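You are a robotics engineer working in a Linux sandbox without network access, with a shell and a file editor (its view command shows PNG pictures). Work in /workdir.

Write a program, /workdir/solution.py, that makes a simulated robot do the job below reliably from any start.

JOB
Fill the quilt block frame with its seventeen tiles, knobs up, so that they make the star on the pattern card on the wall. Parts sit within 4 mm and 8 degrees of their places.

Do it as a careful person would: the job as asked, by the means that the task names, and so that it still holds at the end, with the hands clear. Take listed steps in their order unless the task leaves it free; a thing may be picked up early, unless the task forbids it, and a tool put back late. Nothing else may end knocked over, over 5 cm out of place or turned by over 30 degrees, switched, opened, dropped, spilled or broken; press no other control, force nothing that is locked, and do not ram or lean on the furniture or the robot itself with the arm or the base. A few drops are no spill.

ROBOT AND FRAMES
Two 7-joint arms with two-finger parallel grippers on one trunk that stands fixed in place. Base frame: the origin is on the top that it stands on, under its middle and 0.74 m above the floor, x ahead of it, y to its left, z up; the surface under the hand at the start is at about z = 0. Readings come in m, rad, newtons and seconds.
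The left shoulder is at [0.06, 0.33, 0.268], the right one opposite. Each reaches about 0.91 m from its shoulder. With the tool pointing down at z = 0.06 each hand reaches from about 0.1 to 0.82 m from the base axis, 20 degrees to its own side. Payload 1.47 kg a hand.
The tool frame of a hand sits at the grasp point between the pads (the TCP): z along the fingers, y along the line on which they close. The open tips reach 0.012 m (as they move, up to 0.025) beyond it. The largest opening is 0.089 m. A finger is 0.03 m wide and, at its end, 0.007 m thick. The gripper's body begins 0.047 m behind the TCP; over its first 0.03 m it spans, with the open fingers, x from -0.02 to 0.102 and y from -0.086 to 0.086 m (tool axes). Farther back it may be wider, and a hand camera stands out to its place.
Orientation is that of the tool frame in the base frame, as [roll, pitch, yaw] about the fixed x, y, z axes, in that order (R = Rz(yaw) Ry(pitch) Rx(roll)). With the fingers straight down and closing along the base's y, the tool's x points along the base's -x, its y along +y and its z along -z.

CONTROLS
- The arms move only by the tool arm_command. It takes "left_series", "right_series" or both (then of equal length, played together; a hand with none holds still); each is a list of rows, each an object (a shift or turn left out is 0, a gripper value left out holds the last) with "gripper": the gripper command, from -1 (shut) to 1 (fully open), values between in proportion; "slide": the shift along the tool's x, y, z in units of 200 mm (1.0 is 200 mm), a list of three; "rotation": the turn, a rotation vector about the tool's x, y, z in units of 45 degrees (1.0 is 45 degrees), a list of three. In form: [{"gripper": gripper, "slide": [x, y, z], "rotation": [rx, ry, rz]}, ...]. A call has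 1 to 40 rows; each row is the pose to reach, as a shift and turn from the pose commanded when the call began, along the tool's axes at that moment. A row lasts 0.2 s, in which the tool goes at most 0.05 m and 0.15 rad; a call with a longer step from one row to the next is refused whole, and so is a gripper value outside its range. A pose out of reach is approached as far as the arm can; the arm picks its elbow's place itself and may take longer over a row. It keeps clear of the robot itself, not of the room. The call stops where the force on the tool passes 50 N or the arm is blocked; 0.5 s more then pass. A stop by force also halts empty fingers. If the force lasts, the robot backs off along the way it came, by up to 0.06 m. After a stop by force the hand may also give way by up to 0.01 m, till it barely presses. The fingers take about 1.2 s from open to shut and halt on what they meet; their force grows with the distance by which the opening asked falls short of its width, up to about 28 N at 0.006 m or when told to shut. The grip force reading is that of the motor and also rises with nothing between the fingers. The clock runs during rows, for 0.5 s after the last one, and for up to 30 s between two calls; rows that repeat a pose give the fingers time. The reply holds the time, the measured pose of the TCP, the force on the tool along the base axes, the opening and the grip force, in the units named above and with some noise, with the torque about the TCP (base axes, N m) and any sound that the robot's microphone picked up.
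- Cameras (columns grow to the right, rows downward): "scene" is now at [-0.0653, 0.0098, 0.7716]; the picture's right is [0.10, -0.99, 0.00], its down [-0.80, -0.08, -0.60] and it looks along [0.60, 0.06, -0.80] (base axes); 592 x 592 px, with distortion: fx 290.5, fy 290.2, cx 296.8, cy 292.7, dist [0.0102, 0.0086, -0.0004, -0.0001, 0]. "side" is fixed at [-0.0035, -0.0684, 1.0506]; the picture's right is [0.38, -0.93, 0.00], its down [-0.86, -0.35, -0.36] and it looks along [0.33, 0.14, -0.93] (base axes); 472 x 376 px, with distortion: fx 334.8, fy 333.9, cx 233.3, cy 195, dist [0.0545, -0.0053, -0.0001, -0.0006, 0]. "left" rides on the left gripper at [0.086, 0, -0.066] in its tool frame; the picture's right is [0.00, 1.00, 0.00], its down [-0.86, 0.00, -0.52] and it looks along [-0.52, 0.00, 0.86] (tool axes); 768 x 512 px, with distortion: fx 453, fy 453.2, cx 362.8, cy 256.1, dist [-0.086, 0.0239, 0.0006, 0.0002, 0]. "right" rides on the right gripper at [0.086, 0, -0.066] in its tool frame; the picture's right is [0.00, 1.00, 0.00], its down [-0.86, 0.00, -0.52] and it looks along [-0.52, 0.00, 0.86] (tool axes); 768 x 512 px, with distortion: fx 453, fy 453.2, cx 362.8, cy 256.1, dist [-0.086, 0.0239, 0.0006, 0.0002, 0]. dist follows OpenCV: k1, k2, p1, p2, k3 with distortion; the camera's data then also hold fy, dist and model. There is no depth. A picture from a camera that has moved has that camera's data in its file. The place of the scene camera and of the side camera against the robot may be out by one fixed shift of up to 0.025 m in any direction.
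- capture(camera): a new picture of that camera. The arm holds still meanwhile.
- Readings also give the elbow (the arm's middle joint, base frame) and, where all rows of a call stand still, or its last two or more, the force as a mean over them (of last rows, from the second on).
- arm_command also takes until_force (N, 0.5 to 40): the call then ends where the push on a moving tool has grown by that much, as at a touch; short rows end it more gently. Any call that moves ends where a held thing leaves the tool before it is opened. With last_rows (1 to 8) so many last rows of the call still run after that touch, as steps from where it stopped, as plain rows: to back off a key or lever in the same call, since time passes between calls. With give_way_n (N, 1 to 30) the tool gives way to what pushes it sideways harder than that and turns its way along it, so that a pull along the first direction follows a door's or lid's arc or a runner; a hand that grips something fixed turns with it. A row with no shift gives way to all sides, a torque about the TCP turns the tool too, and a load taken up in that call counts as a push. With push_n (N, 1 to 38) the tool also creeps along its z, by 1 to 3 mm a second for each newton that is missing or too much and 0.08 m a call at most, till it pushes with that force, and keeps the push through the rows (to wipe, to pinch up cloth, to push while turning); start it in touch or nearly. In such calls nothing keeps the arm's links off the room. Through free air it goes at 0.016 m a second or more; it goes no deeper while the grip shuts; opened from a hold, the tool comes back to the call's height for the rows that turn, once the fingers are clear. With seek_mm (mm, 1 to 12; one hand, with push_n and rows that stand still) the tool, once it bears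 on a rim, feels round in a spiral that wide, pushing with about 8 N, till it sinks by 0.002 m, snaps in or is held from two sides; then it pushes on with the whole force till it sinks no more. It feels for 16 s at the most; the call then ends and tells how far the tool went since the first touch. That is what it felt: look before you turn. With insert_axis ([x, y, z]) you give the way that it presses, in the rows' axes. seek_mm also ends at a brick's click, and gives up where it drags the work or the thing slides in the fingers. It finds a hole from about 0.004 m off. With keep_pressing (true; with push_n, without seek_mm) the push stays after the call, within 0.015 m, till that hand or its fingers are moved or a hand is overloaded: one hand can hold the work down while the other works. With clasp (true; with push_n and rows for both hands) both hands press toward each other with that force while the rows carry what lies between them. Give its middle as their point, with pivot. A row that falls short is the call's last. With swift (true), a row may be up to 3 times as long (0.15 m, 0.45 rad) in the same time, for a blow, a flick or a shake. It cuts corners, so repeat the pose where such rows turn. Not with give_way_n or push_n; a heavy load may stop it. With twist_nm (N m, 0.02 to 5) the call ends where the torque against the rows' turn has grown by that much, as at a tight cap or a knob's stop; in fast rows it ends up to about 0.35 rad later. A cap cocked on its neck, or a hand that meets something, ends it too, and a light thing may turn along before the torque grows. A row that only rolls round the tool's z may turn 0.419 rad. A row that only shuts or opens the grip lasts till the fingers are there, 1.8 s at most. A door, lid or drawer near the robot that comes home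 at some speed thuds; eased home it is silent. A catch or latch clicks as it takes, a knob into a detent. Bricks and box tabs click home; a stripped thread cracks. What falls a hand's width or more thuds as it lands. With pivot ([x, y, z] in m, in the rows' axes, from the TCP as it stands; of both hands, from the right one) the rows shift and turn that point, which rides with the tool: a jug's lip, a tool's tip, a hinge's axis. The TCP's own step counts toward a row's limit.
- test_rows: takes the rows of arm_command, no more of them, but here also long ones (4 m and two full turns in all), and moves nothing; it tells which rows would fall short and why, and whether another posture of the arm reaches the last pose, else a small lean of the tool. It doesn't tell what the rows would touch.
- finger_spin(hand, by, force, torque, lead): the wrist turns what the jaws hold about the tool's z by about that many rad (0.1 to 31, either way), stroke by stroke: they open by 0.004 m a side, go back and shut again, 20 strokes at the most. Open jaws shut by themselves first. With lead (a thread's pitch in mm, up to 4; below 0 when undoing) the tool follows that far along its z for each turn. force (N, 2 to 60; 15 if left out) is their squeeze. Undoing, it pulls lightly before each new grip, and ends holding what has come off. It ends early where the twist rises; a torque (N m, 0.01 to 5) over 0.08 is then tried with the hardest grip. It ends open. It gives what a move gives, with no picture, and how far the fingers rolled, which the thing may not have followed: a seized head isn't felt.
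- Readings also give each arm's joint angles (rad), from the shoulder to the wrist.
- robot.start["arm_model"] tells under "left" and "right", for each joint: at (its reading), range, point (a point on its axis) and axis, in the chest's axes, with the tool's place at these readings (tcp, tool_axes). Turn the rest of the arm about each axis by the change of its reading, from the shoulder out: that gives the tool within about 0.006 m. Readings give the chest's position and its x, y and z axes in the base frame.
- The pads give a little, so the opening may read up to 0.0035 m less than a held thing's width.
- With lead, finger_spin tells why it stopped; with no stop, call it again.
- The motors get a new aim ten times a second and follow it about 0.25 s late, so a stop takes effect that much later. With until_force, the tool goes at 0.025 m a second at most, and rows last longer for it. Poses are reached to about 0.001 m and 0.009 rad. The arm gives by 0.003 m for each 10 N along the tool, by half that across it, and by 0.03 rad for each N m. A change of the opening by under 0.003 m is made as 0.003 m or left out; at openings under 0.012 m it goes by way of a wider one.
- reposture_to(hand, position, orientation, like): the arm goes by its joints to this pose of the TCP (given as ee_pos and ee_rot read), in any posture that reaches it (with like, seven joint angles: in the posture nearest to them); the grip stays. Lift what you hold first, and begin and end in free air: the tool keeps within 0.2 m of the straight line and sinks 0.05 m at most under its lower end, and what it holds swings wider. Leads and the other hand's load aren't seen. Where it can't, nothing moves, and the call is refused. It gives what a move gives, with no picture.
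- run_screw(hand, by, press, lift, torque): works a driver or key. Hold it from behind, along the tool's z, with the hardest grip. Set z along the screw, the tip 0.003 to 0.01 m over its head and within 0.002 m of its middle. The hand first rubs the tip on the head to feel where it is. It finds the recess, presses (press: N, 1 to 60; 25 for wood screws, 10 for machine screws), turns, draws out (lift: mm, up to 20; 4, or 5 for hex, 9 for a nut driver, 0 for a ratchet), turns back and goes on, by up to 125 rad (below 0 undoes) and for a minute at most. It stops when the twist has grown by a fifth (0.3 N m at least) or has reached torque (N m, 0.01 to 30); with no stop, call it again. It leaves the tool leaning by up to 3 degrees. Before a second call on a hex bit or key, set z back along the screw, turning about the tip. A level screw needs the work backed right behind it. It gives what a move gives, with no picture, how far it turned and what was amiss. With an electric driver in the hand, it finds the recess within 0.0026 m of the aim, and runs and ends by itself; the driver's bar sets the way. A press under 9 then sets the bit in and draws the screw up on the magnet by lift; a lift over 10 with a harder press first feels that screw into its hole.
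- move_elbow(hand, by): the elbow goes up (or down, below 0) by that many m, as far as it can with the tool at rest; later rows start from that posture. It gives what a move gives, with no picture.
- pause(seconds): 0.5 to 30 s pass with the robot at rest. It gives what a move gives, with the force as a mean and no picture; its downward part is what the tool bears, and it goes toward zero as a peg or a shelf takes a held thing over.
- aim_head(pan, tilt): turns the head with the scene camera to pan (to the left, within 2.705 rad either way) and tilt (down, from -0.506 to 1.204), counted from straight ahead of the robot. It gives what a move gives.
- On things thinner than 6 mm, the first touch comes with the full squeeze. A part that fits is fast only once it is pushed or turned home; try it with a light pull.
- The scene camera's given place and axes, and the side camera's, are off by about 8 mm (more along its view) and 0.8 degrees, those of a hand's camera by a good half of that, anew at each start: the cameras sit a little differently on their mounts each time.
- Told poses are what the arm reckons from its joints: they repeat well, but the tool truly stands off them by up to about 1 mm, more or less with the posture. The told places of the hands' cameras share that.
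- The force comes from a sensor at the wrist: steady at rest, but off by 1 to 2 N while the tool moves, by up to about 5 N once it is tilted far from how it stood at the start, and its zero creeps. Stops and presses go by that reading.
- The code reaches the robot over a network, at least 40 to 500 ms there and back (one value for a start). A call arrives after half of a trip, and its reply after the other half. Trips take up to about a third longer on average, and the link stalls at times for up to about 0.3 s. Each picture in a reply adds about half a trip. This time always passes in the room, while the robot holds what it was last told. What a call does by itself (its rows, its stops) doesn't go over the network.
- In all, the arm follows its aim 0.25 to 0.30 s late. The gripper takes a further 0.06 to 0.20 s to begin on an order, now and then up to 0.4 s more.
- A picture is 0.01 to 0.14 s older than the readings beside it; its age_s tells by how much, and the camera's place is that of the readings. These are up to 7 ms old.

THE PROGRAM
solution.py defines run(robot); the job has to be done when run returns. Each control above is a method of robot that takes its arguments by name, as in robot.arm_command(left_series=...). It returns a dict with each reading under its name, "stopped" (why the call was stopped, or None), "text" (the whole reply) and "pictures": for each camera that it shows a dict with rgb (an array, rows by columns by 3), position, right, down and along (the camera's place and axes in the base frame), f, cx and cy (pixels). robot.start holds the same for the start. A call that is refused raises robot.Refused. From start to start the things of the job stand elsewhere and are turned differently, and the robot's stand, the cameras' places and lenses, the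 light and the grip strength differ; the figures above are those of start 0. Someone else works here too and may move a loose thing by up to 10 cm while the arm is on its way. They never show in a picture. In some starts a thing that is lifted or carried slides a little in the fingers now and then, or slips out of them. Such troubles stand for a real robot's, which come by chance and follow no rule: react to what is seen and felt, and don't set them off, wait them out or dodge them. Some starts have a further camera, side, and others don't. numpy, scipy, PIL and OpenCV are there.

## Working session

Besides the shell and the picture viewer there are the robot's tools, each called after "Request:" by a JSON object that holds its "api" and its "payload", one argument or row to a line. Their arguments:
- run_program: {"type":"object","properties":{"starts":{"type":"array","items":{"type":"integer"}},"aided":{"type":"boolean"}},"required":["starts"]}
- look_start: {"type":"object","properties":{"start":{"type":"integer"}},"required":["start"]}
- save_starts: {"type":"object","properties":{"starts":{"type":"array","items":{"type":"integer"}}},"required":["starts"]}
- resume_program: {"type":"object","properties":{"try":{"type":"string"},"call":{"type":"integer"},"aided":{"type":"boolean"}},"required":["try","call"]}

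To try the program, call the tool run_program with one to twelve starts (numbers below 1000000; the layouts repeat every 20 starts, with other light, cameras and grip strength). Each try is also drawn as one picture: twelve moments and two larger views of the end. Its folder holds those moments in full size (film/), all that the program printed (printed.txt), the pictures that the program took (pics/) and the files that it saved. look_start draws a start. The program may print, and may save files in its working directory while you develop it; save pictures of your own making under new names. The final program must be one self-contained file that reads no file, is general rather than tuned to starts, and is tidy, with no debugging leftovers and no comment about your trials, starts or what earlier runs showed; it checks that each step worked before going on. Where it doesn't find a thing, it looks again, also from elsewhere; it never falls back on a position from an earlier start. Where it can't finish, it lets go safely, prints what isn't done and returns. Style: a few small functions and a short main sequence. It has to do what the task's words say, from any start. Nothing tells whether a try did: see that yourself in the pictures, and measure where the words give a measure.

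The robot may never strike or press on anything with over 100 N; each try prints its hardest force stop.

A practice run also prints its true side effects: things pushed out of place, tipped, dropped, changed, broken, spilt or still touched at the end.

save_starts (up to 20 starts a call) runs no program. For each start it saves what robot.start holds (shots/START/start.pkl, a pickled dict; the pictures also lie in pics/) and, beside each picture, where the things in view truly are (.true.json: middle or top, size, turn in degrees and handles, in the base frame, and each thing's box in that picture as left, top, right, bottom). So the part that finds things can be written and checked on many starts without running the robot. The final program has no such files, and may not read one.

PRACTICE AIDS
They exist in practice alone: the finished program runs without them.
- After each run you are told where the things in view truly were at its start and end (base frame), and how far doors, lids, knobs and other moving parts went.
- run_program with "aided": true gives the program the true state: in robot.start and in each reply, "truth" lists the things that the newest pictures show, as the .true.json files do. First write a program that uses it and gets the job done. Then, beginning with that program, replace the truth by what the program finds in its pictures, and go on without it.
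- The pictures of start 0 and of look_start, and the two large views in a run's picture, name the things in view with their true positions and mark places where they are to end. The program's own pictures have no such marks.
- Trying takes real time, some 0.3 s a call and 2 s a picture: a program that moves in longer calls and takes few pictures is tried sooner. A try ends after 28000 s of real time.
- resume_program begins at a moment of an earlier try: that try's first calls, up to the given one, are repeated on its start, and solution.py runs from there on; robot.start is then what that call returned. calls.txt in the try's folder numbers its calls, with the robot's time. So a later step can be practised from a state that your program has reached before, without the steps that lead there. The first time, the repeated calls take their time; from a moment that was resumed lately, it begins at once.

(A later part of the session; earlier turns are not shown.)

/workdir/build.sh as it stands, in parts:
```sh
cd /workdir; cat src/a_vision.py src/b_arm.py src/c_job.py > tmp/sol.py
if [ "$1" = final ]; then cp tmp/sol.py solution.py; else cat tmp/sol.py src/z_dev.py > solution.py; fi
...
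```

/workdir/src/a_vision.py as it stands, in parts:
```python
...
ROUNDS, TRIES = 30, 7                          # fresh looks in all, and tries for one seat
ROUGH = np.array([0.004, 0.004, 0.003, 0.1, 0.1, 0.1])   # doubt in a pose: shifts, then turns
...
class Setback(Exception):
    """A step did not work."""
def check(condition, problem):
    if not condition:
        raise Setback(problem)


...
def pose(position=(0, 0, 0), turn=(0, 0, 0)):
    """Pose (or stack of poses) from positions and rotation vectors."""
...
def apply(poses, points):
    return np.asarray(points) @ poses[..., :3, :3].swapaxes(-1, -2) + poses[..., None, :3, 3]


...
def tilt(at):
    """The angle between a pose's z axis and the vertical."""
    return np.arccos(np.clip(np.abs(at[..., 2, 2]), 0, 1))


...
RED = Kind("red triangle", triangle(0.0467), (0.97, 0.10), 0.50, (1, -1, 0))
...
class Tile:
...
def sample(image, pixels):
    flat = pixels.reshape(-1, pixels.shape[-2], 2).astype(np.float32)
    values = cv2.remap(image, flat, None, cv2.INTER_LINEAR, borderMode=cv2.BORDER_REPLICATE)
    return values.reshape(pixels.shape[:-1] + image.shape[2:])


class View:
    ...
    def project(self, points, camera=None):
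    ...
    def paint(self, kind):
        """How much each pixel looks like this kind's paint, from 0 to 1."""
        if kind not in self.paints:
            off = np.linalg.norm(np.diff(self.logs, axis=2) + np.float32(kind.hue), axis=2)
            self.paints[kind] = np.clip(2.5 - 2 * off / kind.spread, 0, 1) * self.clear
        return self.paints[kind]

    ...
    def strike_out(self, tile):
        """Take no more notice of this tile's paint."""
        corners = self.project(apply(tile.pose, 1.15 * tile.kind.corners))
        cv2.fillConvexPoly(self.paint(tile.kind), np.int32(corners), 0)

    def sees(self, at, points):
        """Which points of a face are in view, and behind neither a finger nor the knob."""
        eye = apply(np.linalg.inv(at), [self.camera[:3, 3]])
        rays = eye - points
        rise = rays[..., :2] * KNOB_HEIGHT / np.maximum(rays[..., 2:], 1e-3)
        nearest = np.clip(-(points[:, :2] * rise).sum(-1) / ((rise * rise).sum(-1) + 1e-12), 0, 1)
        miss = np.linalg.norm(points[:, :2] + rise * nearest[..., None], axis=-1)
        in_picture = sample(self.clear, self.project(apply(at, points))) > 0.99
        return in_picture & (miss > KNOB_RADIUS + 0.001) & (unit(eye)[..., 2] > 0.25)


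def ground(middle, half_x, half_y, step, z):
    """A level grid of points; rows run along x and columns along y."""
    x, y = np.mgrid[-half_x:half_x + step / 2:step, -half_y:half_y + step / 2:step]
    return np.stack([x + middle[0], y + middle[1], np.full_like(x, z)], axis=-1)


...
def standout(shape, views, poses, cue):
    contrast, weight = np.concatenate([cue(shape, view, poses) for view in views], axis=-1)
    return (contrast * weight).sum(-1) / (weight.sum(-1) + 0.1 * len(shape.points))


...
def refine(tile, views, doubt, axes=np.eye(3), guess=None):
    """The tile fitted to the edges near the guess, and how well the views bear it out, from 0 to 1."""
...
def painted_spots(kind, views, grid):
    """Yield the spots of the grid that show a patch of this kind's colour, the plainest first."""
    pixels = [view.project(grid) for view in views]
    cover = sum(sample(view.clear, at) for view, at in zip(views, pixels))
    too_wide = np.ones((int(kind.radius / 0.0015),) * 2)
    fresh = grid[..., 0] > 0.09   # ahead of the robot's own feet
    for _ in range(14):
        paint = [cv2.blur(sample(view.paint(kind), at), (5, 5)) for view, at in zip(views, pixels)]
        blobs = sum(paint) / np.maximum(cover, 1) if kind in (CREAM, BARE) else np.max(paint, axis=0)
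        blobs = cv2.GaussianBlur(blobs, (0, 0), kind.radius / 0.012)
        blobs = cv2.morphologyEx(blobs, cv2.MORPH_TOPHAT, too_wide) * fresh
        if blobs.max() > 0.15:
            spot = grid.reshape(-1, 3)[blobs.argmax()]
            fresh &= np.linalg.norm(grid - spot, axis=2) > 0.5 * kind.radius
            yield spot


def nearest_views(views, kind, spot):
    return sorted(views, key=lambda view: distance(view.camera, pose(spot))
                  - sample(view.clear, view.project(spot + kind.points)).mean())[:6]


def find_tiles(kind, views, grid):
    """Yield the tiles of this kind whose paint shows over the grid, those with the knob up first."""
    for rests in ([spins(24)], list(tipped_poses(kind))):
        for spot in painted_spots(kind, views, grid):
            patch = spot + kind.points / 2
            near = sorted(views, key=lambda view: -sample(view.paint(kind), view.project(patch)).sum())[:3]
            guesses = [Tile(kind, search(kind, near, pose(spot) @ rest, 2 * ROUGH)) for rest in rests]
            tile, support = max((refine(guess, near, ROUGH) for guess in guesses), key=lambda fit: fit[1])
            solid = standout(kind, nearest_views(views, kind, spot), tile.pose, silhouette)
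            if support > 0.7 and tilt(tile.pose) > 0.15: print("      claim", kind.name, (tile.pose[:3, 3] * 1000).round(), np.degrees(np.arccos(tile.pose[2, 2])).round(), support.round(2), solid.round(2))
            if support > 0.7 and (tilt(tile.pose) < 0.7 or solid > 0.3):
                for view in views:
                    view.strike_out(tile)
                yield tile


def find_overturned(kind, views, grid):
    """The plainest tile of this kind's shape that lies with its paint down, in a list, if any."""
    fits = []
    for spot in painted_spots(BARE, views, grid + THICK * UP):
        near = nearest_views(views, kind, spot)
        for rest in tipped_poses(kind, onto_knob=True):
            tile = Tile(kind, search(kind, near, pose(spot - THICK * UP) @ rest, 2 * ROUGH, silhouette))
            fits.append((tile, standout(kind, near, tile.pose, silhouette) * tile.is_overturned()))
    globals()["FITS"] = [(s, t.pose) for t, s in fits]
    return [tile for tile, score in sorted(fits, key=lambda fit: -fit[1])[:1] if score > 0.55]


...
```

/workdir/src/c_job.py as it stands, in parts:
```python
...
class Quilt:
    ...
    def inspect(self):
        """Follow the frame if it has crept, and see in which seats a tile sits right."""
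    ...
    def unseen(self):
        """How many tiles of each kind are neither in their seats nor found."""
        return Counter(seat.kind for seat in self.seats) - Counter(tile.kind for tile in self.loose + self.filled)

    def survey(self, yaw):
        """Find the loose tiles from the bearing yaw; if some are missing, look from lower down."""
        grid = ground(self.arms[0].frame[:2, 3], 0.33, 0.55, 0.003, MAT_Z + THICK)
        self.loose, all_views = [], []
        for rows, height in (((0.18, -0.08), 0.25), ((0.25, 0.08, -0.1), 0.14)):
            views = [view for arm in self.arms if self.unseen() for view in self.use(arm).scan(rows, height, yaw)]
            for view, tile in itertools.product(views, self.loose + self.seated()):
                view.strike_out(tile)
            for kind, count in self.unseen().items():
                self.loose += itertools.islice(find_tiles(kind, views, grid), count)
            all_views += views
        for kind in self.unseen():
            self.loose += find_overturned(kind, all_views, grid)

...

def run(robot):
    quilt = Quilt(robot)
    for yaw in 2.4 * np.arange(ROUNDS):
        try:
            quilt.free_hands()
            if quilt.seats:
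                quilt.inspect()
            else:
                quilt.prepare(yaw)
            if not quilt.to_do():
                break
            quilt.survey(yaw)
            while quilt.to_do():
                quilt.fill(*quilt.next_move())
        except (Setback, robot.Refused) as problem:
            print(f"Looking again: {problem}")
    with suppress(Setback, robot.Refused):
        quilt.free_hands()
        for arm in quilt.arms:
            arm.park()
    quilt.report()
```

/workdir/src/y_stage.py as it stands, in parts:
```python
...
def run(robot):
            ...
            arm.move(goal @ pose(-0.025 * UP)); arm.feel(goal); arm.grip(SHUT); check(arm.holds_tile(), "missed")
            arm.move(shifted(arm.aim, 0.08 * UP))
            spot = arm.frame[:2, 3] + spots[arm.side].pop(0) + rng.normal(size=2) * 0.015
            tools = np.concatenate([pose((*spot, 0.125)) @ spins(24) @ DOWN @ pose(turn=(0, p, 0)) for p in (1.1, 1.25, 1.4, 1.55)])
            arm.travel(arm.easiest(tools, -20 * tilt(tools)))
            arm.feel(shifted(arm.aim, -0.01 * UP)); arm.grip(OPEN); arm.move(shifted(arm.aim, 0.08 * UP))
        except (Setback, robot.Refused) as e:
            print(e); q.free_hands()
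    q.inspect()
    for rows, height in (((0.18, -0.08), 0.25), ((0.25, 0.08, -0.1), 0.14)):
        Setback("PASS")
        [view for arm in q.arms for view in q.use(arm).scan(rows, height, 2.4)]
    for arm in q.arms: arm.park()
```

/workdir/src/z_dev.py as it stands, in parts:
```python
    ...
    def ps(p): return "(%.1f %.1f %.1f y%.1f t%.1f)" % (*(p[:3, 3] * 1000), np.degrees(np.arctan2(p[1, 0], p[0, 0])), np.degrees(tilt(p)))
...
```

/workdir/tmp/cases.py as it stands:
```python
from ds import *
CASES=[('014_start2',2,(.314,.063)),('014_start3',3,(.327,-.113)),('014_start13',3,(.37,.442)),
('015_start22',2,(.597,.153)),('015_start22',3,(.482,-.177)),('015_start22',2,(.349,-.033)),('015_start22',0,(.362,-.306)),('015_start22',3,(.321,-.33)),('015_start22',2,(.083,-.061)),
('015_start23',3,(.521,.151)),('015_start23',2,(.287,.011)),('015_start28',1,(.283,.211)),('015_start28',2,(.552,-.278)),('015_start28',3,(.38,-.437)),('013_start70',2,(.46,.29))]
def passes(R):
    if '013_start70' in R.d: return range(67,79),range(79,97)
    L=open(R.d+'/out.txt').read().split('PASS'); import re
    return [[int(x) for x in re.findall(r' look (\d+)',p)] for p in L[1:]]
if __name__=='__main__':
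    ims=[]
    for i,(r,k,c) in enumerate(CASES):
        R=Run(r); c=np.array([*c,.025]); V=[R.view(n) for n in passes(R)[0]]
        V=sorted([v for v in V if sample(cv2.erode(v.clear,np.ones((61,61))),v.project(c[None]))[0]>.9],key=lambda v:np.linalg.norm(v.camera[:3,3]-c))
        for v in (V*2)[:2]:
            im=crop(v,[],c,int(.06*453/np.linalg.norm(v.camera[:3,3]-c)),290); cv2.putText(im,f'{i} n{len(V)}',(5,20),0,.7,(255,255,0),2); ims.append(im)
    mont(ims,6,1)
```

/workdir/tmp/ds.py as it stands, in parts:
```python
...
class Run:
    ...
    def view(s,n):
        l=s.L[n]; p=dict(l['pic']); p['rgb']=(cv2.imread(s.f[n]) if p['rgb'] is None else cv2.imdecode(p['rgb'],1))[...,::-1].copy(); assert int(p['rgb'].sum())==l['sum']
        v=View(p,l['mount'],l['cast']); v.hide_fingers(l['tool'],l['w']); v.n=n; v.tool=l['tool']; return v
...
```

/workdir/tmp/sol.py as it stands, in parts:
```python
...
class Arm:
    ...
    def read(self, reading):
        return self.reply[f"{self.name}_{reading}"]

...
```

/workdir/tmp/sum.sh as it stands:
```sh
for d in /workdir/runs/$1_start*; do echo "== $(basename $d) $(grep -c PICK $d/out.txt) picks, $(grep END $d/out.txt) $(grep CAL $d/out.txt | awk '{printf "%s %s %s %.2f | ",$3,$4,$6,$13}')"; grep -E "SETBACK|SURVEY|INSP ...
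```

View /workdir/tmp/m0.png

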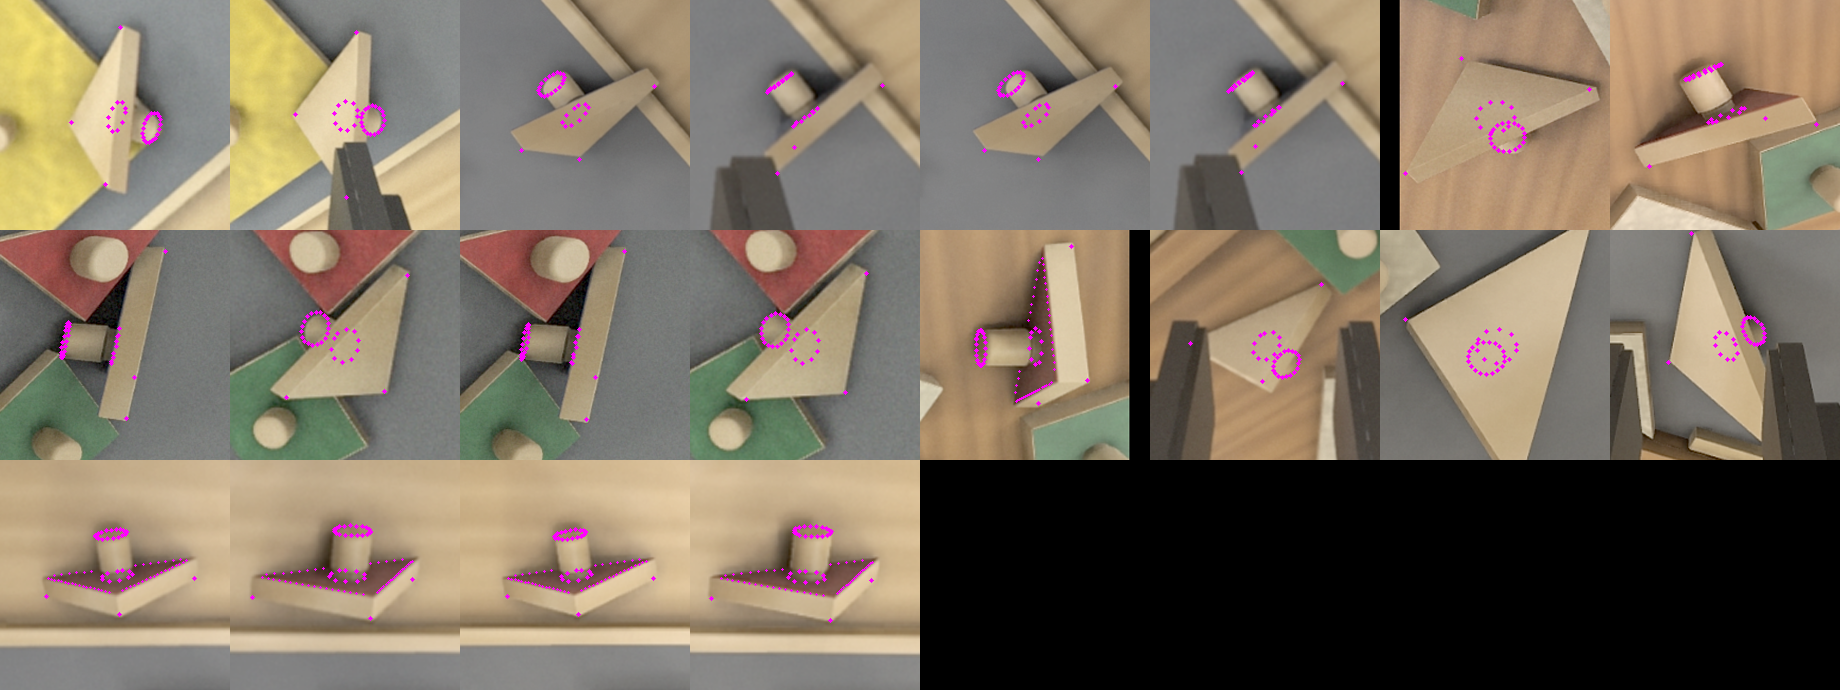

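```bash
cd /workdir/tmp; cat > y7.py <<'EOF'
from cases import *
for r in ['009_start33','012_start53','014_start13','008_start13']:
    R=Run(r); V=[R.view(n) for n in range(12,24)]
    F=[f for l in R.L for f in l['fits'] if f[0]==2 and f[3]>.7 and abs(f[2][2,2])<.5 and np.linalg.norm(f[2][:2,3]-(.525,.262))<.04]
    T=Tile(RED,F[0][2]) if F else T; c=T.pose[:3,3]
    N=nearest_views(V,RED,c)[:3]; inside=RED.points-.003*RED.normals
    for v in N:
        m=v.sees(T.pose,inside); px=v.project(apply(T.pose,inside)); l=sample(v.logs,px)
        print(r,m.sum(),'paint',sample(v.paint(RED),px)[m].mean() if m.any() else 0,'hue',-np.diff(np.median(l,axis=0)),np.exp(np.median(l,axis=0)))
    print(refine(T,N,ROUGH)[1])
    grid=ground(R.L[12]['frame'][:2,3],.33,.55,.003,.0185)
    list(itertools.islice(find_tiles(RED,V,grid),3))
    print([(s[:2]*1000).round() for s in painted_spots(RED,V,grid)])
EOF
export OMP_NUM_THREADS=1 OPENBLAS_NUM_THREADS=1; python3 y7.py; diff <(sed -n '/^def refine/,/^def /p' ../src_012/a_vision.py) <(sed -n '/^def refine/,/^def /p' ../src/a_vision.py); grep "^RED" ../src_0*/a_vision.py
```

```text
009_start33 49 paint 0.49564618 hue [0.49 0.26] [71.99 43.92 33.94]
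009_start33 49 paint 0.606295 hue [0.51 0.25] [72.46 43.41 33.91]
009_start33 0 paint 0 hue [0.41 0.27] [72.18 47.81 36.63]
0.8284915515924899
[array([547., 259.])]
012_start53 49 paint 0.4407166 hue [0.49 0.24] [84.14 51.49 40.62]
012_start53 49 paint 0.5076226 hue [0.48 0.26] [83.15 51.23 39.32]
012_start53 0 paint 0 hue [0.39 0.24] [88.34 59.95 47.19]
0.7375623036095188
[]
014_start13 49 paint 0.46383294 hue [0.51 0.24] [69.17 41.55 32.79]
014_start13 49 paint 0.56683433 hue [0.52 0.26] [70.28 41.72 32.12]
014_start13 0 paint 0 hue [0.4 0.2] [71.56 47.84 39.27]
0.7728079312542757
[array([546., 260.])]
008_start13 49 paint 0.45942247 hue [0.52 0.24] [71.07 42.32 33.28]
008_start13 49 paint 0.55898154 hue [0.51 0.29] [72.63 43.4  32.44]
008_start13 0 paint 0 hue [0.4  0.29] [69.08 46.52 34.86]
0.7650118860865
[array([546., 260.])]
1c1
< def refine(tile, views, doubt, guess=None):
---
> def refine(tile, views, doubt, axes=np.eye(3), guess=None):
3,4c3,7
<     at, _, share = fit(tile.kind, views, lambda x: (shifted(tile.pose, x[:3], x[3:]), np.eye(4)), doubt,
<                        [tile.pose if guess is None else guess] * len(views))
---
>     def model(x):
>         return shifted(tile.pose, axes @ x[:3], axes @ x[3:]), np.eye(4)
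> 
>     guesses = [tile.pose if guess is None else guess] * len(views)
>     at, _, share = fit(tile.kind, views, model, doubt, guesses)
13c16
< def resting_poses(kind, tipped):
---
> def tipped_poses(kind, onto_knob=False):
../src_008/a_vision.py:RED = Kind("red triangle", triangle(0.0467), (0.97, 0.10), 0.50, (1, -1, 0))
../src_009/a_vision.py:RED = Kind("red triangle", triangle(0.0467), (0.97, 0.10), 0.50, (1, -1, 0))
../src_012/a_vision.py:RED = Kind("red triangle", triangle(0.0467), (0.97, 0.10), 0.50, (1, -1, 0))
../src_013/a_vision.py:RED = Kind("red triangle", triangle(0.0467), (0.97, 0.10), 0.50, (1, -1, 0))
../src_016pre/a_vision.py:RED = Kind("red triangle", triangle(0.0467), (0.97, 0.10), 0.50, (1, -1, 0))
```

```bash
cd /workdir; sed -i 's/if blobs.max() > 0.15:/if blobs.max() > 0.11:/' src/a_vision.py; sh build.sh; cd tmp; grep -n "SURVEY" ../runs/012_start53/out.txt ../runs/009_start33/out.txt ../runs/014_start13/out.txt| cut -c1-60; for r in 012_start53 009_start33 014_start13; do awk '/SURVEY/{exit} / look /{n=$3} END{print n}' ../runs/$r/out.txt; done; cat > y8.py <<'EOF'
from cases import *
for r in ['009_start33','012_start53']:
  R=Run(r)
  for rng in (range(12,24),range(24,42)):
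    V=[R.view(n) for n in rng]
    grid=ground(R.L[12]['frame'][:2,3],.33,.55,.003,.0185)
    print(r,rng,[ps(t.pose) for t in itertools.islice(find_tiles(RED,V,grid),4)])
EOF
export OMP_NUM_THREADS=1 OPENBLAS_NUM_THREADS=1; python3 y8.py
```

```text
../runs/012_start53/out.txt:127: 138 SURVEY 17 + 0 g(474.9 -
../runs/012_start53/out.txt:469: 578 SURVEY 3 + 14 r(340.5 3
../runs/009_start33/out.txt:128: 135 SURVEY 17 + 0 g(475.3 -
../runs/009_start33/out.txt:466: 653 SURVEY 3 + 14 r(336.8 3
../runs/014_start13/out.txt:79:  78 SURVEY 17 + 0 g(474.7 -1
41
41
23
      claim red triangle [546. 264.  11.] 90.0 0.83 0.48
009_start33 range(12, 24) ['(305.2 -275.1 19.1 y-134.4 t0.7)', '(405.7 -190.5 19.9 y134.8 t1.1)', '(398.9 -377.1 20.0 y89.8 t1.2)', '(545.8 264.4 11.4 y115.7 t89.6)']
      claim red triangle [546. 264.  12.] 90.0 1.0 0.47
009_start33 range(24, 42) ['(304.9 -275.0 18.9 y-135.2 t0.9)', '(398.0 -377.2 19.0 y89.4 t0.7)', '(405.5 -190.3 19.3 y134.9 t1.2)', '(546.1 263.9 12.1 y84.7 t90.0)']
      claim red triangle [546. 265.  12.] 90.0 0.74 0.47
012_start53 range(12, 24) ['(304.8 -274.7 19.2 y-135.3 t1.1)', '(405.6 -189.7 19.7 y134.8 t0.9)', '(398.5 -376.6 19.8 y89.2 t1.4)', '(545.9 265.1 12.2 y123.7 t89.5)']
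      claim red triangle [546. 264.  12.] 90.0 1.0 0.44
012_start53 range(24, 42) ['(305.7 -274.7 19.6 y-134.8 t1.0)', '(397.9 -377.0 18.9 y89.4 t0.5)', '(405.3 -190.1 19.4 y134.9 t0.3)', '(545.6 264.4 11.7 y134.9 t89.9)']
```

```bash
cd /workdir && python3 - <<'EOF'
p='src/a_vision.py'; s=open(p).read()
a=s.index('            solid = standout'); b=s.index('                for view in views:\n                    view.strike_out(tile)')
s=s[:a]+'''            solid = tilt(tile.pose) < 0.7 or standout(kind, nearest(views, kind, spot), tile.pose, silhouette) > 0.3
            if support > 0.7 and solid:
'''+s[b:]
s=s.replace('nearest_views','nearest').replace('''    globals()["FITS"] = [(s, t.pose) for t, s in fits]\n''','')
s=s.replace('''def nearest(views, kind, spot):
''','''def nearest(views, kind, spot):
    """The views that would show a tile at this spot best."""
''')
s=s.replace('''        nearest = np.clip(-(points''','''        share = np.clip(-(points''').replace("rise * nearest[..., None]","rise * share[..., None]")
open(p,'w').write(s)
p='src/c_job.py'; s=open(p).read()
s=s.replace('''            for kind, count in self.unseen().items():
''','''            for kind, count in self.unseen().items():
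                check(views, "the hands can't get a view of the table")
''')
open(p,'w').write(s)
p='src/y_stage.py'; s=open(p).read()
s=s.replace("def run(robot):","_main = run\ndef run(robot):")
s=s[:s.index("    q.inspect()")]+'''    Setback("STAGED")
    globals().update(Quilt=lambda robot: q, ROUNDS=24)
    _main(robot)
'''
open(p,'w').write(s)
EOF
sh build.sh; cat tmp/sol.py src/y_stage.py src/z_dev.py > solution.py; python3 -c "import ast;ast.parse(open('solution.py').read())"; grep -n "nearest" src/*.py
```

```text
src/a_vision.py:356:def nearest(views, kind, spot):
src/a_vision.py:370:            solid = tilt(tile.pose) < 0.7 or standout(kind, nearest(views, kind, spot), tile.pose, silhouette) > 0.3
src/a_vision.py:381:        near = nearest(views, kind, spot)
src/b_arm.py:147:        """A view of a spot given from the frame, from the bearing nearest to yaw that is in reach."""
```

Request:
{"api": "run_program", "payload": {
  "starts": [2,22,23,28,13],
  "aided": true
}}

```text
start 2: the program ran to its end; ended at 2475 s after 1695 calls; force stops 0; side effects: none; picture: runs/016_start2/film.png
truly, at the start (base frame, m): large square tile middle [0.519, 0.262, 0.023], turned -175.0 degrees; small square tile middle [0.525, 0.033, 0.022], turned -90.0 degrees; large triangle tile middle [0.346, 0.265, 0.023], turned -45.0 degrees; blue triangle tile middle [0.474, 0.405, 0.023], turned -4.0 degrees; red triangle tile middle [0.554, 0.372, 0.013], turned -55.0 degrees; small square tile middle [0.385, -0.22, 0.023], turned -90.0 degrees; large triangle tile middle [0.209, 0.26, 0.023], turned 59.0 degrees; blue triangle tile middle [0.473, -0.223, 0.023], turned -90.0 degrees; red triangle tile middle [0.397, -0.132, 0.023], turned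 90.0 degrees; small square tile middle [0.488, -0.322, 0.023], turned -143.0 degrees; large triangle tile middle [0.309, 0.4, 0.023], turned 135.0 degrees; blue triangle tile middle [0.311, -0.221, 0.023], turned -140.0 degrees; red triangle tile middle [0.381, -0.401, 0.023], turned 143.0 degrees; small square tile middle [0.216, -0.275, 0.023], turned -92.0 degrees; large triangle tile middle [0.187, 0.42, 0.023], turned 153.0 degrees; blue triangle tile middle [0.208, -0.17, 0.023], turned 99.0 degrees
truly, at the end (base frame, m): large square tile middle [0.519, 0.262, 0.023], turned -175.0 degrees; small square tile middle [0.416, 0.125, 0.031], turned -90.0 degrees; large triangle tile middle [0.34, 0.15, 0.031], turned 45.0 degrees; blue triangle tile middle [0.477, 0.406, 0.023], turned 2.0 degrees; red triangle tile middle [0.268, 0.25, 0.027], turned 57.0 degrees; small square tile middle [0.264, 0.125, 0.031], turned 0.0 degrees; large triangle tile middle [0.209, 0.26, 0.023], turned 59.0 degrees; blue triangle tile middle [0.539, -0.234, 0.014], turned 137.0 degrees; red triangle tile middle [0.264, -0.047, 0.022], turned -164.0 degrees; small square tile middle [0.309, -0.201, 0.023], turned -16.0 degrees; large triangle tile middle [0.309, 0.4, 0.023], turned 135.0 degrees; blue triangle tile middle [0.415, 0.076, 0.031], turned -90.0 degrees; red triangle tile middle [0.234, -0.114, 0.023], turned -57.0 degrees; small square tile middle [0.418, -0.352, 0.023], turned 138.0 degrees; large triangle tile middle [0.506, 0.173, 0.022], turned -131.0 degrees; blue triangle tile middle [0.432, -0.159, 0.023], turned -26.0 degrees
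it found no way there; nothing moved
it found no way there; nothing moved
the left arm fell short: stopped in row 4 (left hand): the held thing left the tool; the commanded pose is now the measured one
missed
Looking again: a blue triangle needs a straighter grip
Looking again: the right arm fell short: stopped in row 5 (right hand): the held thing left the tool; the commanded pose is now the measured one
Looking again: a green square won't go into its seat
Looking again: a red triangle is not seen where it was
Looking again: a red triangle is not seen where it was
Looking again: the fingers met something over a red triangle
Looking again: the fingers met something over a red triangle
Looking again: the right arm can't reach there safely
Looking again: a red triangle is not seen where it was
Looking again: the fingers met something over a red triangle
Looking again: a green square won't go into its seat
Looking again: the fingers met something over a red triangle
Looking again: the right arm can't reach there safely
Looking again: it found no way there; nothing moved
Looking again: a red triangle is not seen where it was
Looking again: a green square won't go into its seat
Looking again: a red triangle is not seen where it was
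Looking again: a red triangle is not seen where it was
Looking again: a green square won't go into its seat
Looking again: a red triangle is not seen where it was
Looking again: a green square won't go into its seat
Looking again: a red triangle is not seen where it was
Looking again: the fingers met something over a red triangle
Looking again: a green square won't go into its seat
Not done: these tiles are not in their places: green square, green square, cream triangle, cream triangle, cream triangle, blue triangle, blue triangle, blue triangle, red triangle, red triangle, red triangle, red triangle, yellow square.

start 22: the program ran to its end; ended at 1743 s after 1092 calls; force stops 0; side effects: none; picture: runs/016_start22/film.png
truly, at the start (base frame, m): large square tile middle [0.519, 0.262, 0.023], turned -175.0 degrees; small square tile middle [0.525, 0.033, 0.022], turned -90.0 degrees; large triangle tile middle [0.346, 0.265, 0.023], turned -45.0 degrees; blue triangle tile middle [0.474, 0.405, 0.023], turned -4.0 degrees; red triangle tile middle [0.554, 0.372, 0.013], turned -55.0 degrees; small square tile middle [0.385, -0.22, 0.023], turned -90.0 degrees; large triangle tile middle [0.209, 0.26, 0.023], turned 59.0 degrees; blue triangle tile middle [0.473, -0.223, 0.023], turned -90.0 degrees; red triangle tile middle [0.397, -0.132, 0.023], turned 90.0 degrees; small square tile middle [0.488, -0.322, 0.023], turned -143.0 degrees; large triangle tile middle [0.309, 0.4, 0.023], turned 135.0 degrees; blue triangle tile middle [0.311, -0.221, 0.023], turned -140.0 degrees; red triangle tile middle [0.381, -0.401, 0.023], turned 143.0 degrees; small square tile middle [0.216, -0.275, 0.023], turned -92.0 degrees; large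 triangle tile middle [0.187, 0.42, 0.023], turned 153.0 degrees; blue triangle tile middle [0.208, -0.17, 0.023], turned 99.0 degrees
truly, at the end (base frame, m): large square tile middle [0.34, 0.05, 0.031], turned 179.0 degrees; small square tile middle [0.416, 0.125, 0.031], turned -90.0 degrees; large triangle tile middle [0.34, 0.15, 0.031], turned 45.0 degrees; blue triangle tile middle [0.415, 0.076, 0.031], turned -90.0 degrees; red triangle tile middle [0.365, 0.125, 0.031], turned 90.0 degrees; small square tile middle [0.264, 0.125, 0.031], turned 0.0 degrees; large triangle tile middle [0.44, 0.05, 0.031], turned -45.0 degrees; blue triangle tile middle [0.595, -0.249, 0.019], turned 101.0 degrees; red triangle tile middle [0.415, 0.024, 0.031], turned 0.0 degrees; small square tile middle [0.264, -0.026, 0.031], turned 0.0 degrees; large triangle tile middle [0.24, 0.05, 0.031], turned 135.0 degrees; blue triangle tile middle [0.314, 0.125, 0.031], turned -1.0 degrees; red triangle tile middle [0.314, -0.026, 0.031], turned -90.0 degrees; small square tile middle [0.415, -0.026, 0.031], turned -180.0 degrees; large triangle tile middle [0.34, -0.051, 0.031], turned -135.0 degrees; blue triangle tile middle [0.264, 0.025, 0.031], turned 90.0 degrees
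it found no way there; nothing moved
it found no way there; nothing moved
it found no way there; nothing moved
it found no way there; nothing moved
Looking again: a blue triangle needs a straighter grip
Looking again: no loose blue triangle is in view
Looking again: no loose blue triangle is in view
Looking again: no loose blue triangle is in view
Looking again: no loose blue triangle is in view
Looking again: no loose blue triangle is in view
Looking again: no loose blue triangle is in view
Not done: these tiles are not in their places: blue triangle.

start 23: the program ran to its end; ended at 1550 s after 814 calls; force stops 0; side effects: none; picture: runs/016_start23/film.png
truly, at the start (base frame, m): large square tile middle [0.435, 0.21, 0.023], turned -90.0 degrees; small square tile middle [0.501, -0.051, 0.023], turned 66.0 degrees; large triangle tile middle [0.346, 0.215, 0.023], turned -45.0 degrees; blue triangle tile middle [0.549, 0.344, 0.013], turned -44.0 degrees; red triangle tile middle [0.446, 0.404, 0.023], turned 162.0 degrees; small square tile middle [0.219, -0.266, 0.023], turned 174.0 degrees; large triangle tile middle [0.225, 0.19, 0.023], turned 147.0 degrees; blue triangle tile middle [0.435, -0.247, 0.023], turned -178.0 degrees; red triangle tile middle [0.34, -0.177, 0.023], turned 119.0 degrees; small square tile middle [0.215, -0.365, 0.023], turned 125.0 degrees; large triangle tile middle [0.351, 0.399, 0.023], turned 70.0 degrees; blue triangle tile middle [0.464, -0.438, 0.023], turned -48.0 degrees; red triangle tile middle [0.297, -0.283, 0.023], turned 180.0 degrees; small square tile middle [0.489, -0.348, 0.023], turned 178.0 degrees; large triangle tile middle [0.194, 0.372, 0.023], turned 91.0 degrees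; blue triangle tile middle [0.231, -0.171, 0.023], turned 46.0 degrees
truly, at the end (base frame, m): large square tile middle [0.339, 0.0, 0.031], turned -91.0 degrees; small square tile middle [0.415, 0.075, 0.031], turned 90.0 degrees; large triangle tile middle [0.34, 0.1, 0.031], turned 45.0 degrees; blue triangle tile middle [0.314, 0.075, 0.031], turned -1.0 degrees; red triangle tile middle [0.314, -0.076, 0.031], turned -89.0 degrees; small square tile middle [0.264, 0.075, 0.031], turned 180.0 degrees; large triangle tile middle [0.44, 0.0, 0.031], turned -45.0 degrees; blue triangle tile middle [0.264, -0.026, 0.031], turned 90.0 degrees; red triangle tile middle [0.415, -0.025, 0.031], turned 0.0 degrees; small square tile middle [0.415, -0.076, 0.031], turned 180.0 degrees; large triangle tile middle [0.34, -0.101, 0.031], turned -135.0 degrees; blue triangle tile middle [0.365, -0.076, 0.031], turned 180.0 degrees; red triangle tile middle [0.264, 0.025, 0.031], turned 180.0 degrees; small square tile middle [0.264, -0.075, 0.031], turned 89.0 degrees; large triangle tile middle [0.239, 0.0, 0.031], turned 135.0 degrees; blue triangle tile middle [0.415, 0.026, 0.031], turned -89.0 degrees
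it found no way there; nothing moved
it found no way there; nothing moved
it found no way there; nothing moved
Looking again: a green square needs a straighter grip
Looking again: a red triangle needs a straighter grip
Looking again: a blue triangle needs a straighter grip
Looking again: the fingers missed a cream triangle
Done: all seventeen tiles sit in the frame as on the card.

start 28: the program ran to its end; ended at 1216 s after 640 calls; force stops 0; side effects: none; picture: runs/016_start28/film.png
truly, at the start (base frame, m): large square tile middle [0.435, 0.21, 0.023], turned -90.0 degrees; small square tile middle [0.51, -0.059, 0.023], turned -80.0 degrees; large triangle tile middle [0.346, 0.215, 0.023], turned -45.0 degrees; blue triangle tile middle [0.393, 0.447, 0.023], turned -128.0 degrees; red triangle tile middle [0.35, 0.372, 0.023], turned -173.0 degrees; small square tile middle [0.317, -0.182, 0.023], turned -171.0 degrees; large triangle tile middle [0.239, 0.189, 0.023], turned -111.0 degrees; blue triangle tile middle [0.473, -0.273, 0.023], turned -90.0 degrees; red triangle tile middle [0.501, -0.136, 0.023], turned 103.0 degrees; small square tile middle [0.22, -0.184, 0.023], turned 13.0 degrees; large triangle tile middle [0.269, 0.451, 0.023], turned 5.0 degrees; blue triangle tile middle [0.52, -0.348, 0.023], turned 11.0 degrees; red triangle tile middle [0.377, -0.315, 0.023], turned -96.0 degrees; small square tile middle [0.26, -0.35, 0.023], turned 92.0 degrees; large triangle tile middle [0.176, 0.329, 0.019], turned 89.0 degrees; blue triangle tile middle [0.206, -0.27, 0.023], turned 28.0 degrees
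truly, at the end (base frame, m): large square tile middle [0.34, -0.001, 0.031], turned -91.0 degrees; small square tile middle [0.416, 0.075, 0.031], turned -90.0 degrees; large triangle tile middle [0.341, 0.1, 0.031], turned 45.0 degrees; blue triangle tile middle [0.366, -0.076, 0.031], turned 180.0 degrees; red triangle tile middle [0.366, 0.075, 0.031], turned 90.0 degrees; small square tile middle [0.265, 0.075, 0.031], turned 180.0 degrees; large triangle tile middle [0.441, -0.001, 0.031], turned -45.0 degrees; blue triangle tile middle [0.314, 0.075, 0.031], turned 0.0 degrees; red triangle tile middle [0.416, -0.027, 0.031], turned -1.0 degrees; small square tile middle [0.416, -0.076, 0.031], turned 90.0 degrees; large triangle tile middle [0.24, 0.001, 0.031], turned 135.0 degrees; blue triangle tile middle [0.416, 0.025, 0.031], turned -90.0 degrees; red triangle tile middle [0.315, -0.076, 0.031], turned -90.0 degrees; small square tile middle [0.264, -0.074, 0.031], turned 180.0 degrees; large triangle tile middle [0.34, -0.101, 0.031], turned -135.0 degrees; blue triangle tile middle [0.264, -0.024, 0.031], turned 90.0 degrees
the right arm fell short: stopped (right hand): the held thing left the tool; the commanded pose is now the measured one
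the left arm can't reach there safely
the right arm fell short: stopped (right hand): the held thing left the tool; the commanded pose is now the measured one
it found no way there; nothing moved
Looking again: a red triangle needs a straighter grip
Looking again: the right arm fell short: stopped (right hand): the held thing left the tool; the commanded pose is now the measured one
Looking again: the fingers missed a red triangle
Done: all seventeen tiles sit in the frame as on the card.

start 13: the program ran to its end; ended at 1759 s after 1128 calls; force stops 0; side effects: none; picture: runs/016_start13/film.png
truly, at the start (base frame, m): large square tile middle [0.435, 0.21, 0.023], turned -90.0 degrees; small square tile middle [0.475, -0.19, 0.023], turned -90.0 degrees; large triangle tile middle [0.346, 0.215, 0.023], turned -45.0 degrees; blue triangle tile middle [0.384, 0.448, 0.023], turned -169.0 degrees; red triangle tile middle [0.55, 0.265, 0.0], turned -83.0 degrees; small square tile middle [0.228, -0.358, 0.023], turned -34.0 degrees; large triangle tile middle [0.224, 0.229, 0.023], turned 18.0 degrees; blue triangle tile middle [0.452, -0.262, 0.023], turned 30.0 degrees; red triangle tile middle [0.397, -0.182, 0.023], turned 90.0 degrees; small square tile middle [0.185, -0.173, 0.02], turned -27.0 degrees; large triangle tile middle [0.309, 0.35, 0.023], turned 135.0 degrees; blue triangle tile middle [0.316, -0.182, 0.023], turned -150.0 degrees; red triangle tile middle [0.297, -0.283, 0.023], turned 180.0 degrees; small square tile middle [0.415, -0.448, 0.023], turned -15.0 degrees; large triangle tile middle [0.177, 0.364, 0.019], turned 176.0 degrees; blue triangle tile middle [0.488, -0.359, 0.023], turned 42.0 degrees
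truly, at the end (base frame, m): large square tile middle [0.34, 0.001, 0.031], turned -90.0 degrees; small square tile middle [0.264, 0.076, 0.031], turned 0.0 degrees; large triangle tile middle [0.34, 0.101, 0.031], turned 45.0 degrees; blue triangle tile middle [0.314, 0.076, 0.031], turned 0.0 degrees; red triangle tile middle [0.264, 0.026, 0.031], turned -179.0 degrees; small square tile middle [0.416, -0.074, 0.031], turned 0.0 degrees; large triangle tile middle [0.44, 0.001, 0.031], turned -45.0 degrees; blue triangle tile middle [0.264, -0.024, 0.031], turned 90.0 degrees; red triangle tile middle [0.416, -0.025, 0.031], turned 0.0 degrees; small square tile middle [0.416, 0.076, 0.031], turned 0.0 degrees; large triangle tile middle [0.24, 0.0, 0.031], turned 135.0 degrees; blue triangle tile middle [0.416, 0.027, 0.031], turned -90.0 degrees; red triangle tile middle [0.365, 0.077, 0.031], turned 90.0 degrees; small square tile middle [0.264, -0.074, 0.031], turned 0.0 degrees; large triangle tile middle [0.339, -0.1, 0.031], turned -135.0 degrees; blue triangle tile middle [0.365, -0.075, 0.031], turned 179.0 degrees
it found no way there; nothing moved
it found no way there; nothing moved
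missed
the left arm can't reach there safely
it found no way there; nothing moved
the left arm can't reach there safely
Looking again: a red triangle needs a straighter grip
Looking again: no loose red triangle is in view
Looking again: no loose red triangle is in view
Looking again: no loose red triangle is in view
Looking again: no loose red triangle is in view
Looking again: no loose red triangle is in view
Looking again: no loose red triangle is in view
Looking again: no loose red triangle is in view
Not done: these tiles are not in their places: red triangle.
```

```bash
cd /workdir/tmp; ls ../runs | tail -6; sh sum.sh 016 | cut -c1-1500; for s in 2 22 23 28 13; do echo == $s; grep -E "OVERTURNED|FACES" ../runs/016_start$s/out.txt | cut -c1-170 | head -30; done
```

```text
015_start28
016_start13
016_start2
016_start22
016_start23
016_start28
== 016_start13 17 picks, 1398 END (339.2 -0.2 y-0.0 0.95 | (339.7 -0.2 y-0.0 0.98 | 
[17 + 0];missed;the left arm can't reach there safely;the left arm can't reach there safely;STAGED;gg---c-----------;[13 + 3];a red triangle needs a straighter grip;ggggccccbbbbrr---;[2 + 14];no loose red triangle is in view;ggggccccbbbbrrr--;[1 + 15];no loose red triangle is in view;ggggccccbbbbrrr--;[1 + 15];no loose red triangle is in view;ggggccccbbbbrrr--;[1 + 15];no loose red triangle is in view;ggggccccbbbbrrr--;[1 + 15];no loose red triangle is in view;ggggccccbbbbrrr--;[1 + 15];no loose red triangle is in view;ggggccccbbbbrrr--;[1 + 15];no loose red triangle is in view;ggggccccbbbbrrr--;[1 + 15];ggggccccbbbbrrr-y;
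== 016_start2 27 picks, 2071 END (340.5 49.7 y0.1 0.98 | (340.3 49.6 y0.0 0.97 | 
[17 + 0];the left arm fell short: stopped in row 4 (left hand): the held thing left the tool; the c;missed;STAGED;gg---c-----------;[14 + 3];a blue triangle needs a straighter grip;gg---c-----------;[14 + 3];the right arm fell short: stopped in row 5 (right hand): the held thing left the tool; the;gg---c-----------;[13 + 3];a green square won't go into its seat;gg---c--b--------;[13 + 4];a red triangle is not seen where it was;gg---c--b--------;[13 + 4];a red triangle is not seen where it was;gg---c--b--------;[13 + 4];the fingers met something over a red triangle;gg---c--b--------;[13 + 4];the fingers met something over a red triangle;gg---c--b--------;[12 + 4];the right arm can't reach there safely;gg---c--b--------;[13 + 4];a red triangle is not seen where it was;gg---c--b--------;[13 + 4];the fingers met something over a red triangle;gg---c--b--------;[12 + 4];a green square won't go into its seat;gg---c--b--------;[13 + 4];the fingers met something over a red triangle;gg---c--b--------;[13 + 4];the right arm can't reach there safely;gg---c--b--------;[13 + 4];a red triangle needs a straighter grip;gg---c--b--------;[13 + 4];a red triangle is not seen where it was;gg---c--b--------;[12 + 4];a green square won't go into its seat;gg---c--b--------;[13 + 4];a red triangle is not seen where it was;gg---c--b--------;[13 + 4];a red triangle is not seen where it was;gg---c--b--------;[12 + 4];a green square won't go into its seat;gg---c--b--------;[13 + 4];a red triangle is not 
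== 016_start22 17 picks, 1404 END (339.2 50.0 y-0.1 0.97 | (340.2 49.7 y-0.1 0.97 | 
[17 + 0];STAGED;gg---c-----------;[13 + 3];a blue triangle needs a straighter grip;gg---c------r----;[12 + 4];no loose blue triangle is in view;ggggccccbbb-r----;[4 + 12];no loose blue triangle is in view;ggggccccbbb-r----;[4 + 12];no loose blue triangle is in view;ggggccccbbb-r----;[4 + 12];no loose blue triangle is in view;ggggccccbbb-r----;[4 + 12];no loose blue triangle is in view;ggggccccbbb-r----;[4 + 12];no loose blue triangle is in view;ggggccccbbb-r----;[4 + 12];ggggccccbbb-rrrry;
== 016_start23 18 picks, 1192 END (339.5 -0.4 y-0.1 0.97 | (340.0 0.3 y0.0 0.97 | 
[17 + 0];STAGED;gg---c-----------;[14 + 3];a green square needs a straighter grip;gg--cc-----------;[13 + 4];a red triangle needs a straighter grip;gg--cc-----------;[13 + 4];a blue triangle needs a straighter grip;gg--cc------r----;[12 + 5];the fingers missed a cream triangle;ggggccc-----r----;[9 + 8];ggggccccbbbbrrrry;
== 016_start28 20 picks,  907 END (339.7 -0.2 y0.0 0.92 | (339.6 -0.3 y-0.1 0.95 | 
[17 + 0];the right arm fell short: stopped (right hand): the held thing left the tool; the commande;the left arm can't reach there safely;the right arm fell short: stopped (right hand): the held thing left the tool; the commande;STAGED;gg---c-----------;[14 + 3];a red triangle needs a straighter grip;ggggccccbbbb-----;[5 + 12];the right arm fell short: stopped (right hand): the held thing left the tool; the commande;ggggccccbbbbrr---;[3 + 14];the fingers missed a red triangle;ggggccccbbbbrr---;[3 + 14];ggggccccbbbbrrrry;
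== 2
 393 OVERTURNED blue triangle (297.7 -298.5 23.5 y66.7 t57.2)
 402 FACES right blue triangle (297.7 -298.5 23.5 y66.7 t57.2) grip (18.8 30.7 -4.5 y148.5 t90.0)
 538 OVERTURNED red triangle
 866 OVERTURNED red triangle
1089 OVERTURNED red triangle
1274 OVERTURNED red triangle (207.9 36.7 29.0 y140.9 t60.7)
1452 OVERTURNED red triangle
1652 OVERTURNED red triangle
1810 OVERTURNED red triangle
2021 OVERTURNED red triangle
== 22
 404 OVERTURNED blue triangle (332.9 -307.4 25.0 y37.8 t58.8)
 434 FACES right blue triangle (332.9 -307.4 25.0 y37.8 t58.8) grip (18.8 -30.7 -4.5 y31.5 t90.0)
 532 OVERTURNED blue triangle
 822 OVERTURNED blue triangle
 910 OVERTURNED blue triangle
1024 OVERTURNED blue triangle
1118 OVERTURNED blue triangle
1207 OVERTURNED blue triangle
1298 OVERTURNED blue triangle
== 23
 441 OVERTURNED green square (342.6 -417.5 26.3 y-52.6 t43.5)
 448 OVERTURNED blue triangle (395.0 -202.4 23.2 y145.0 t64.2)
 481 FACES right green square (342.6 -417.5 26.3 y-52.6 t43.5) grip (-34.2 -8.4 -10.7 y-76.1 t75.7)
 593 OVERTURNED blue triangle (395.4 -201.6 24.1 y152.6 t57.5)
 605 FACES right red triangle (283.4 -70.3 25.8 y74.2 t70.0) grip (-35.7 4.9 -4.5 y82.2 t90.0)
 702 OVERTURNED blue triangle (396.0 -202.3 23.3 y149.0 t61.2)
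 740 FACES right blue triangle (396.0 -202.3 23.3 y149.0 t61.2) grip (18.8 -30.7 -4.5 y-148.5 t90.0)
== 28
== 13
 376 OVERTURNED red triangle
 695 OVERTURNED red triangle
 812 OVERTURNED red triangle
 896 OVERTURNED red triangle
1009 OVERTURNED red triangle
1099 OVERTURNED red triangle
1186 OVERTURNED red triangle
1275 OVERTURNED red triangle
1360 OVERTURNED red triangle
```

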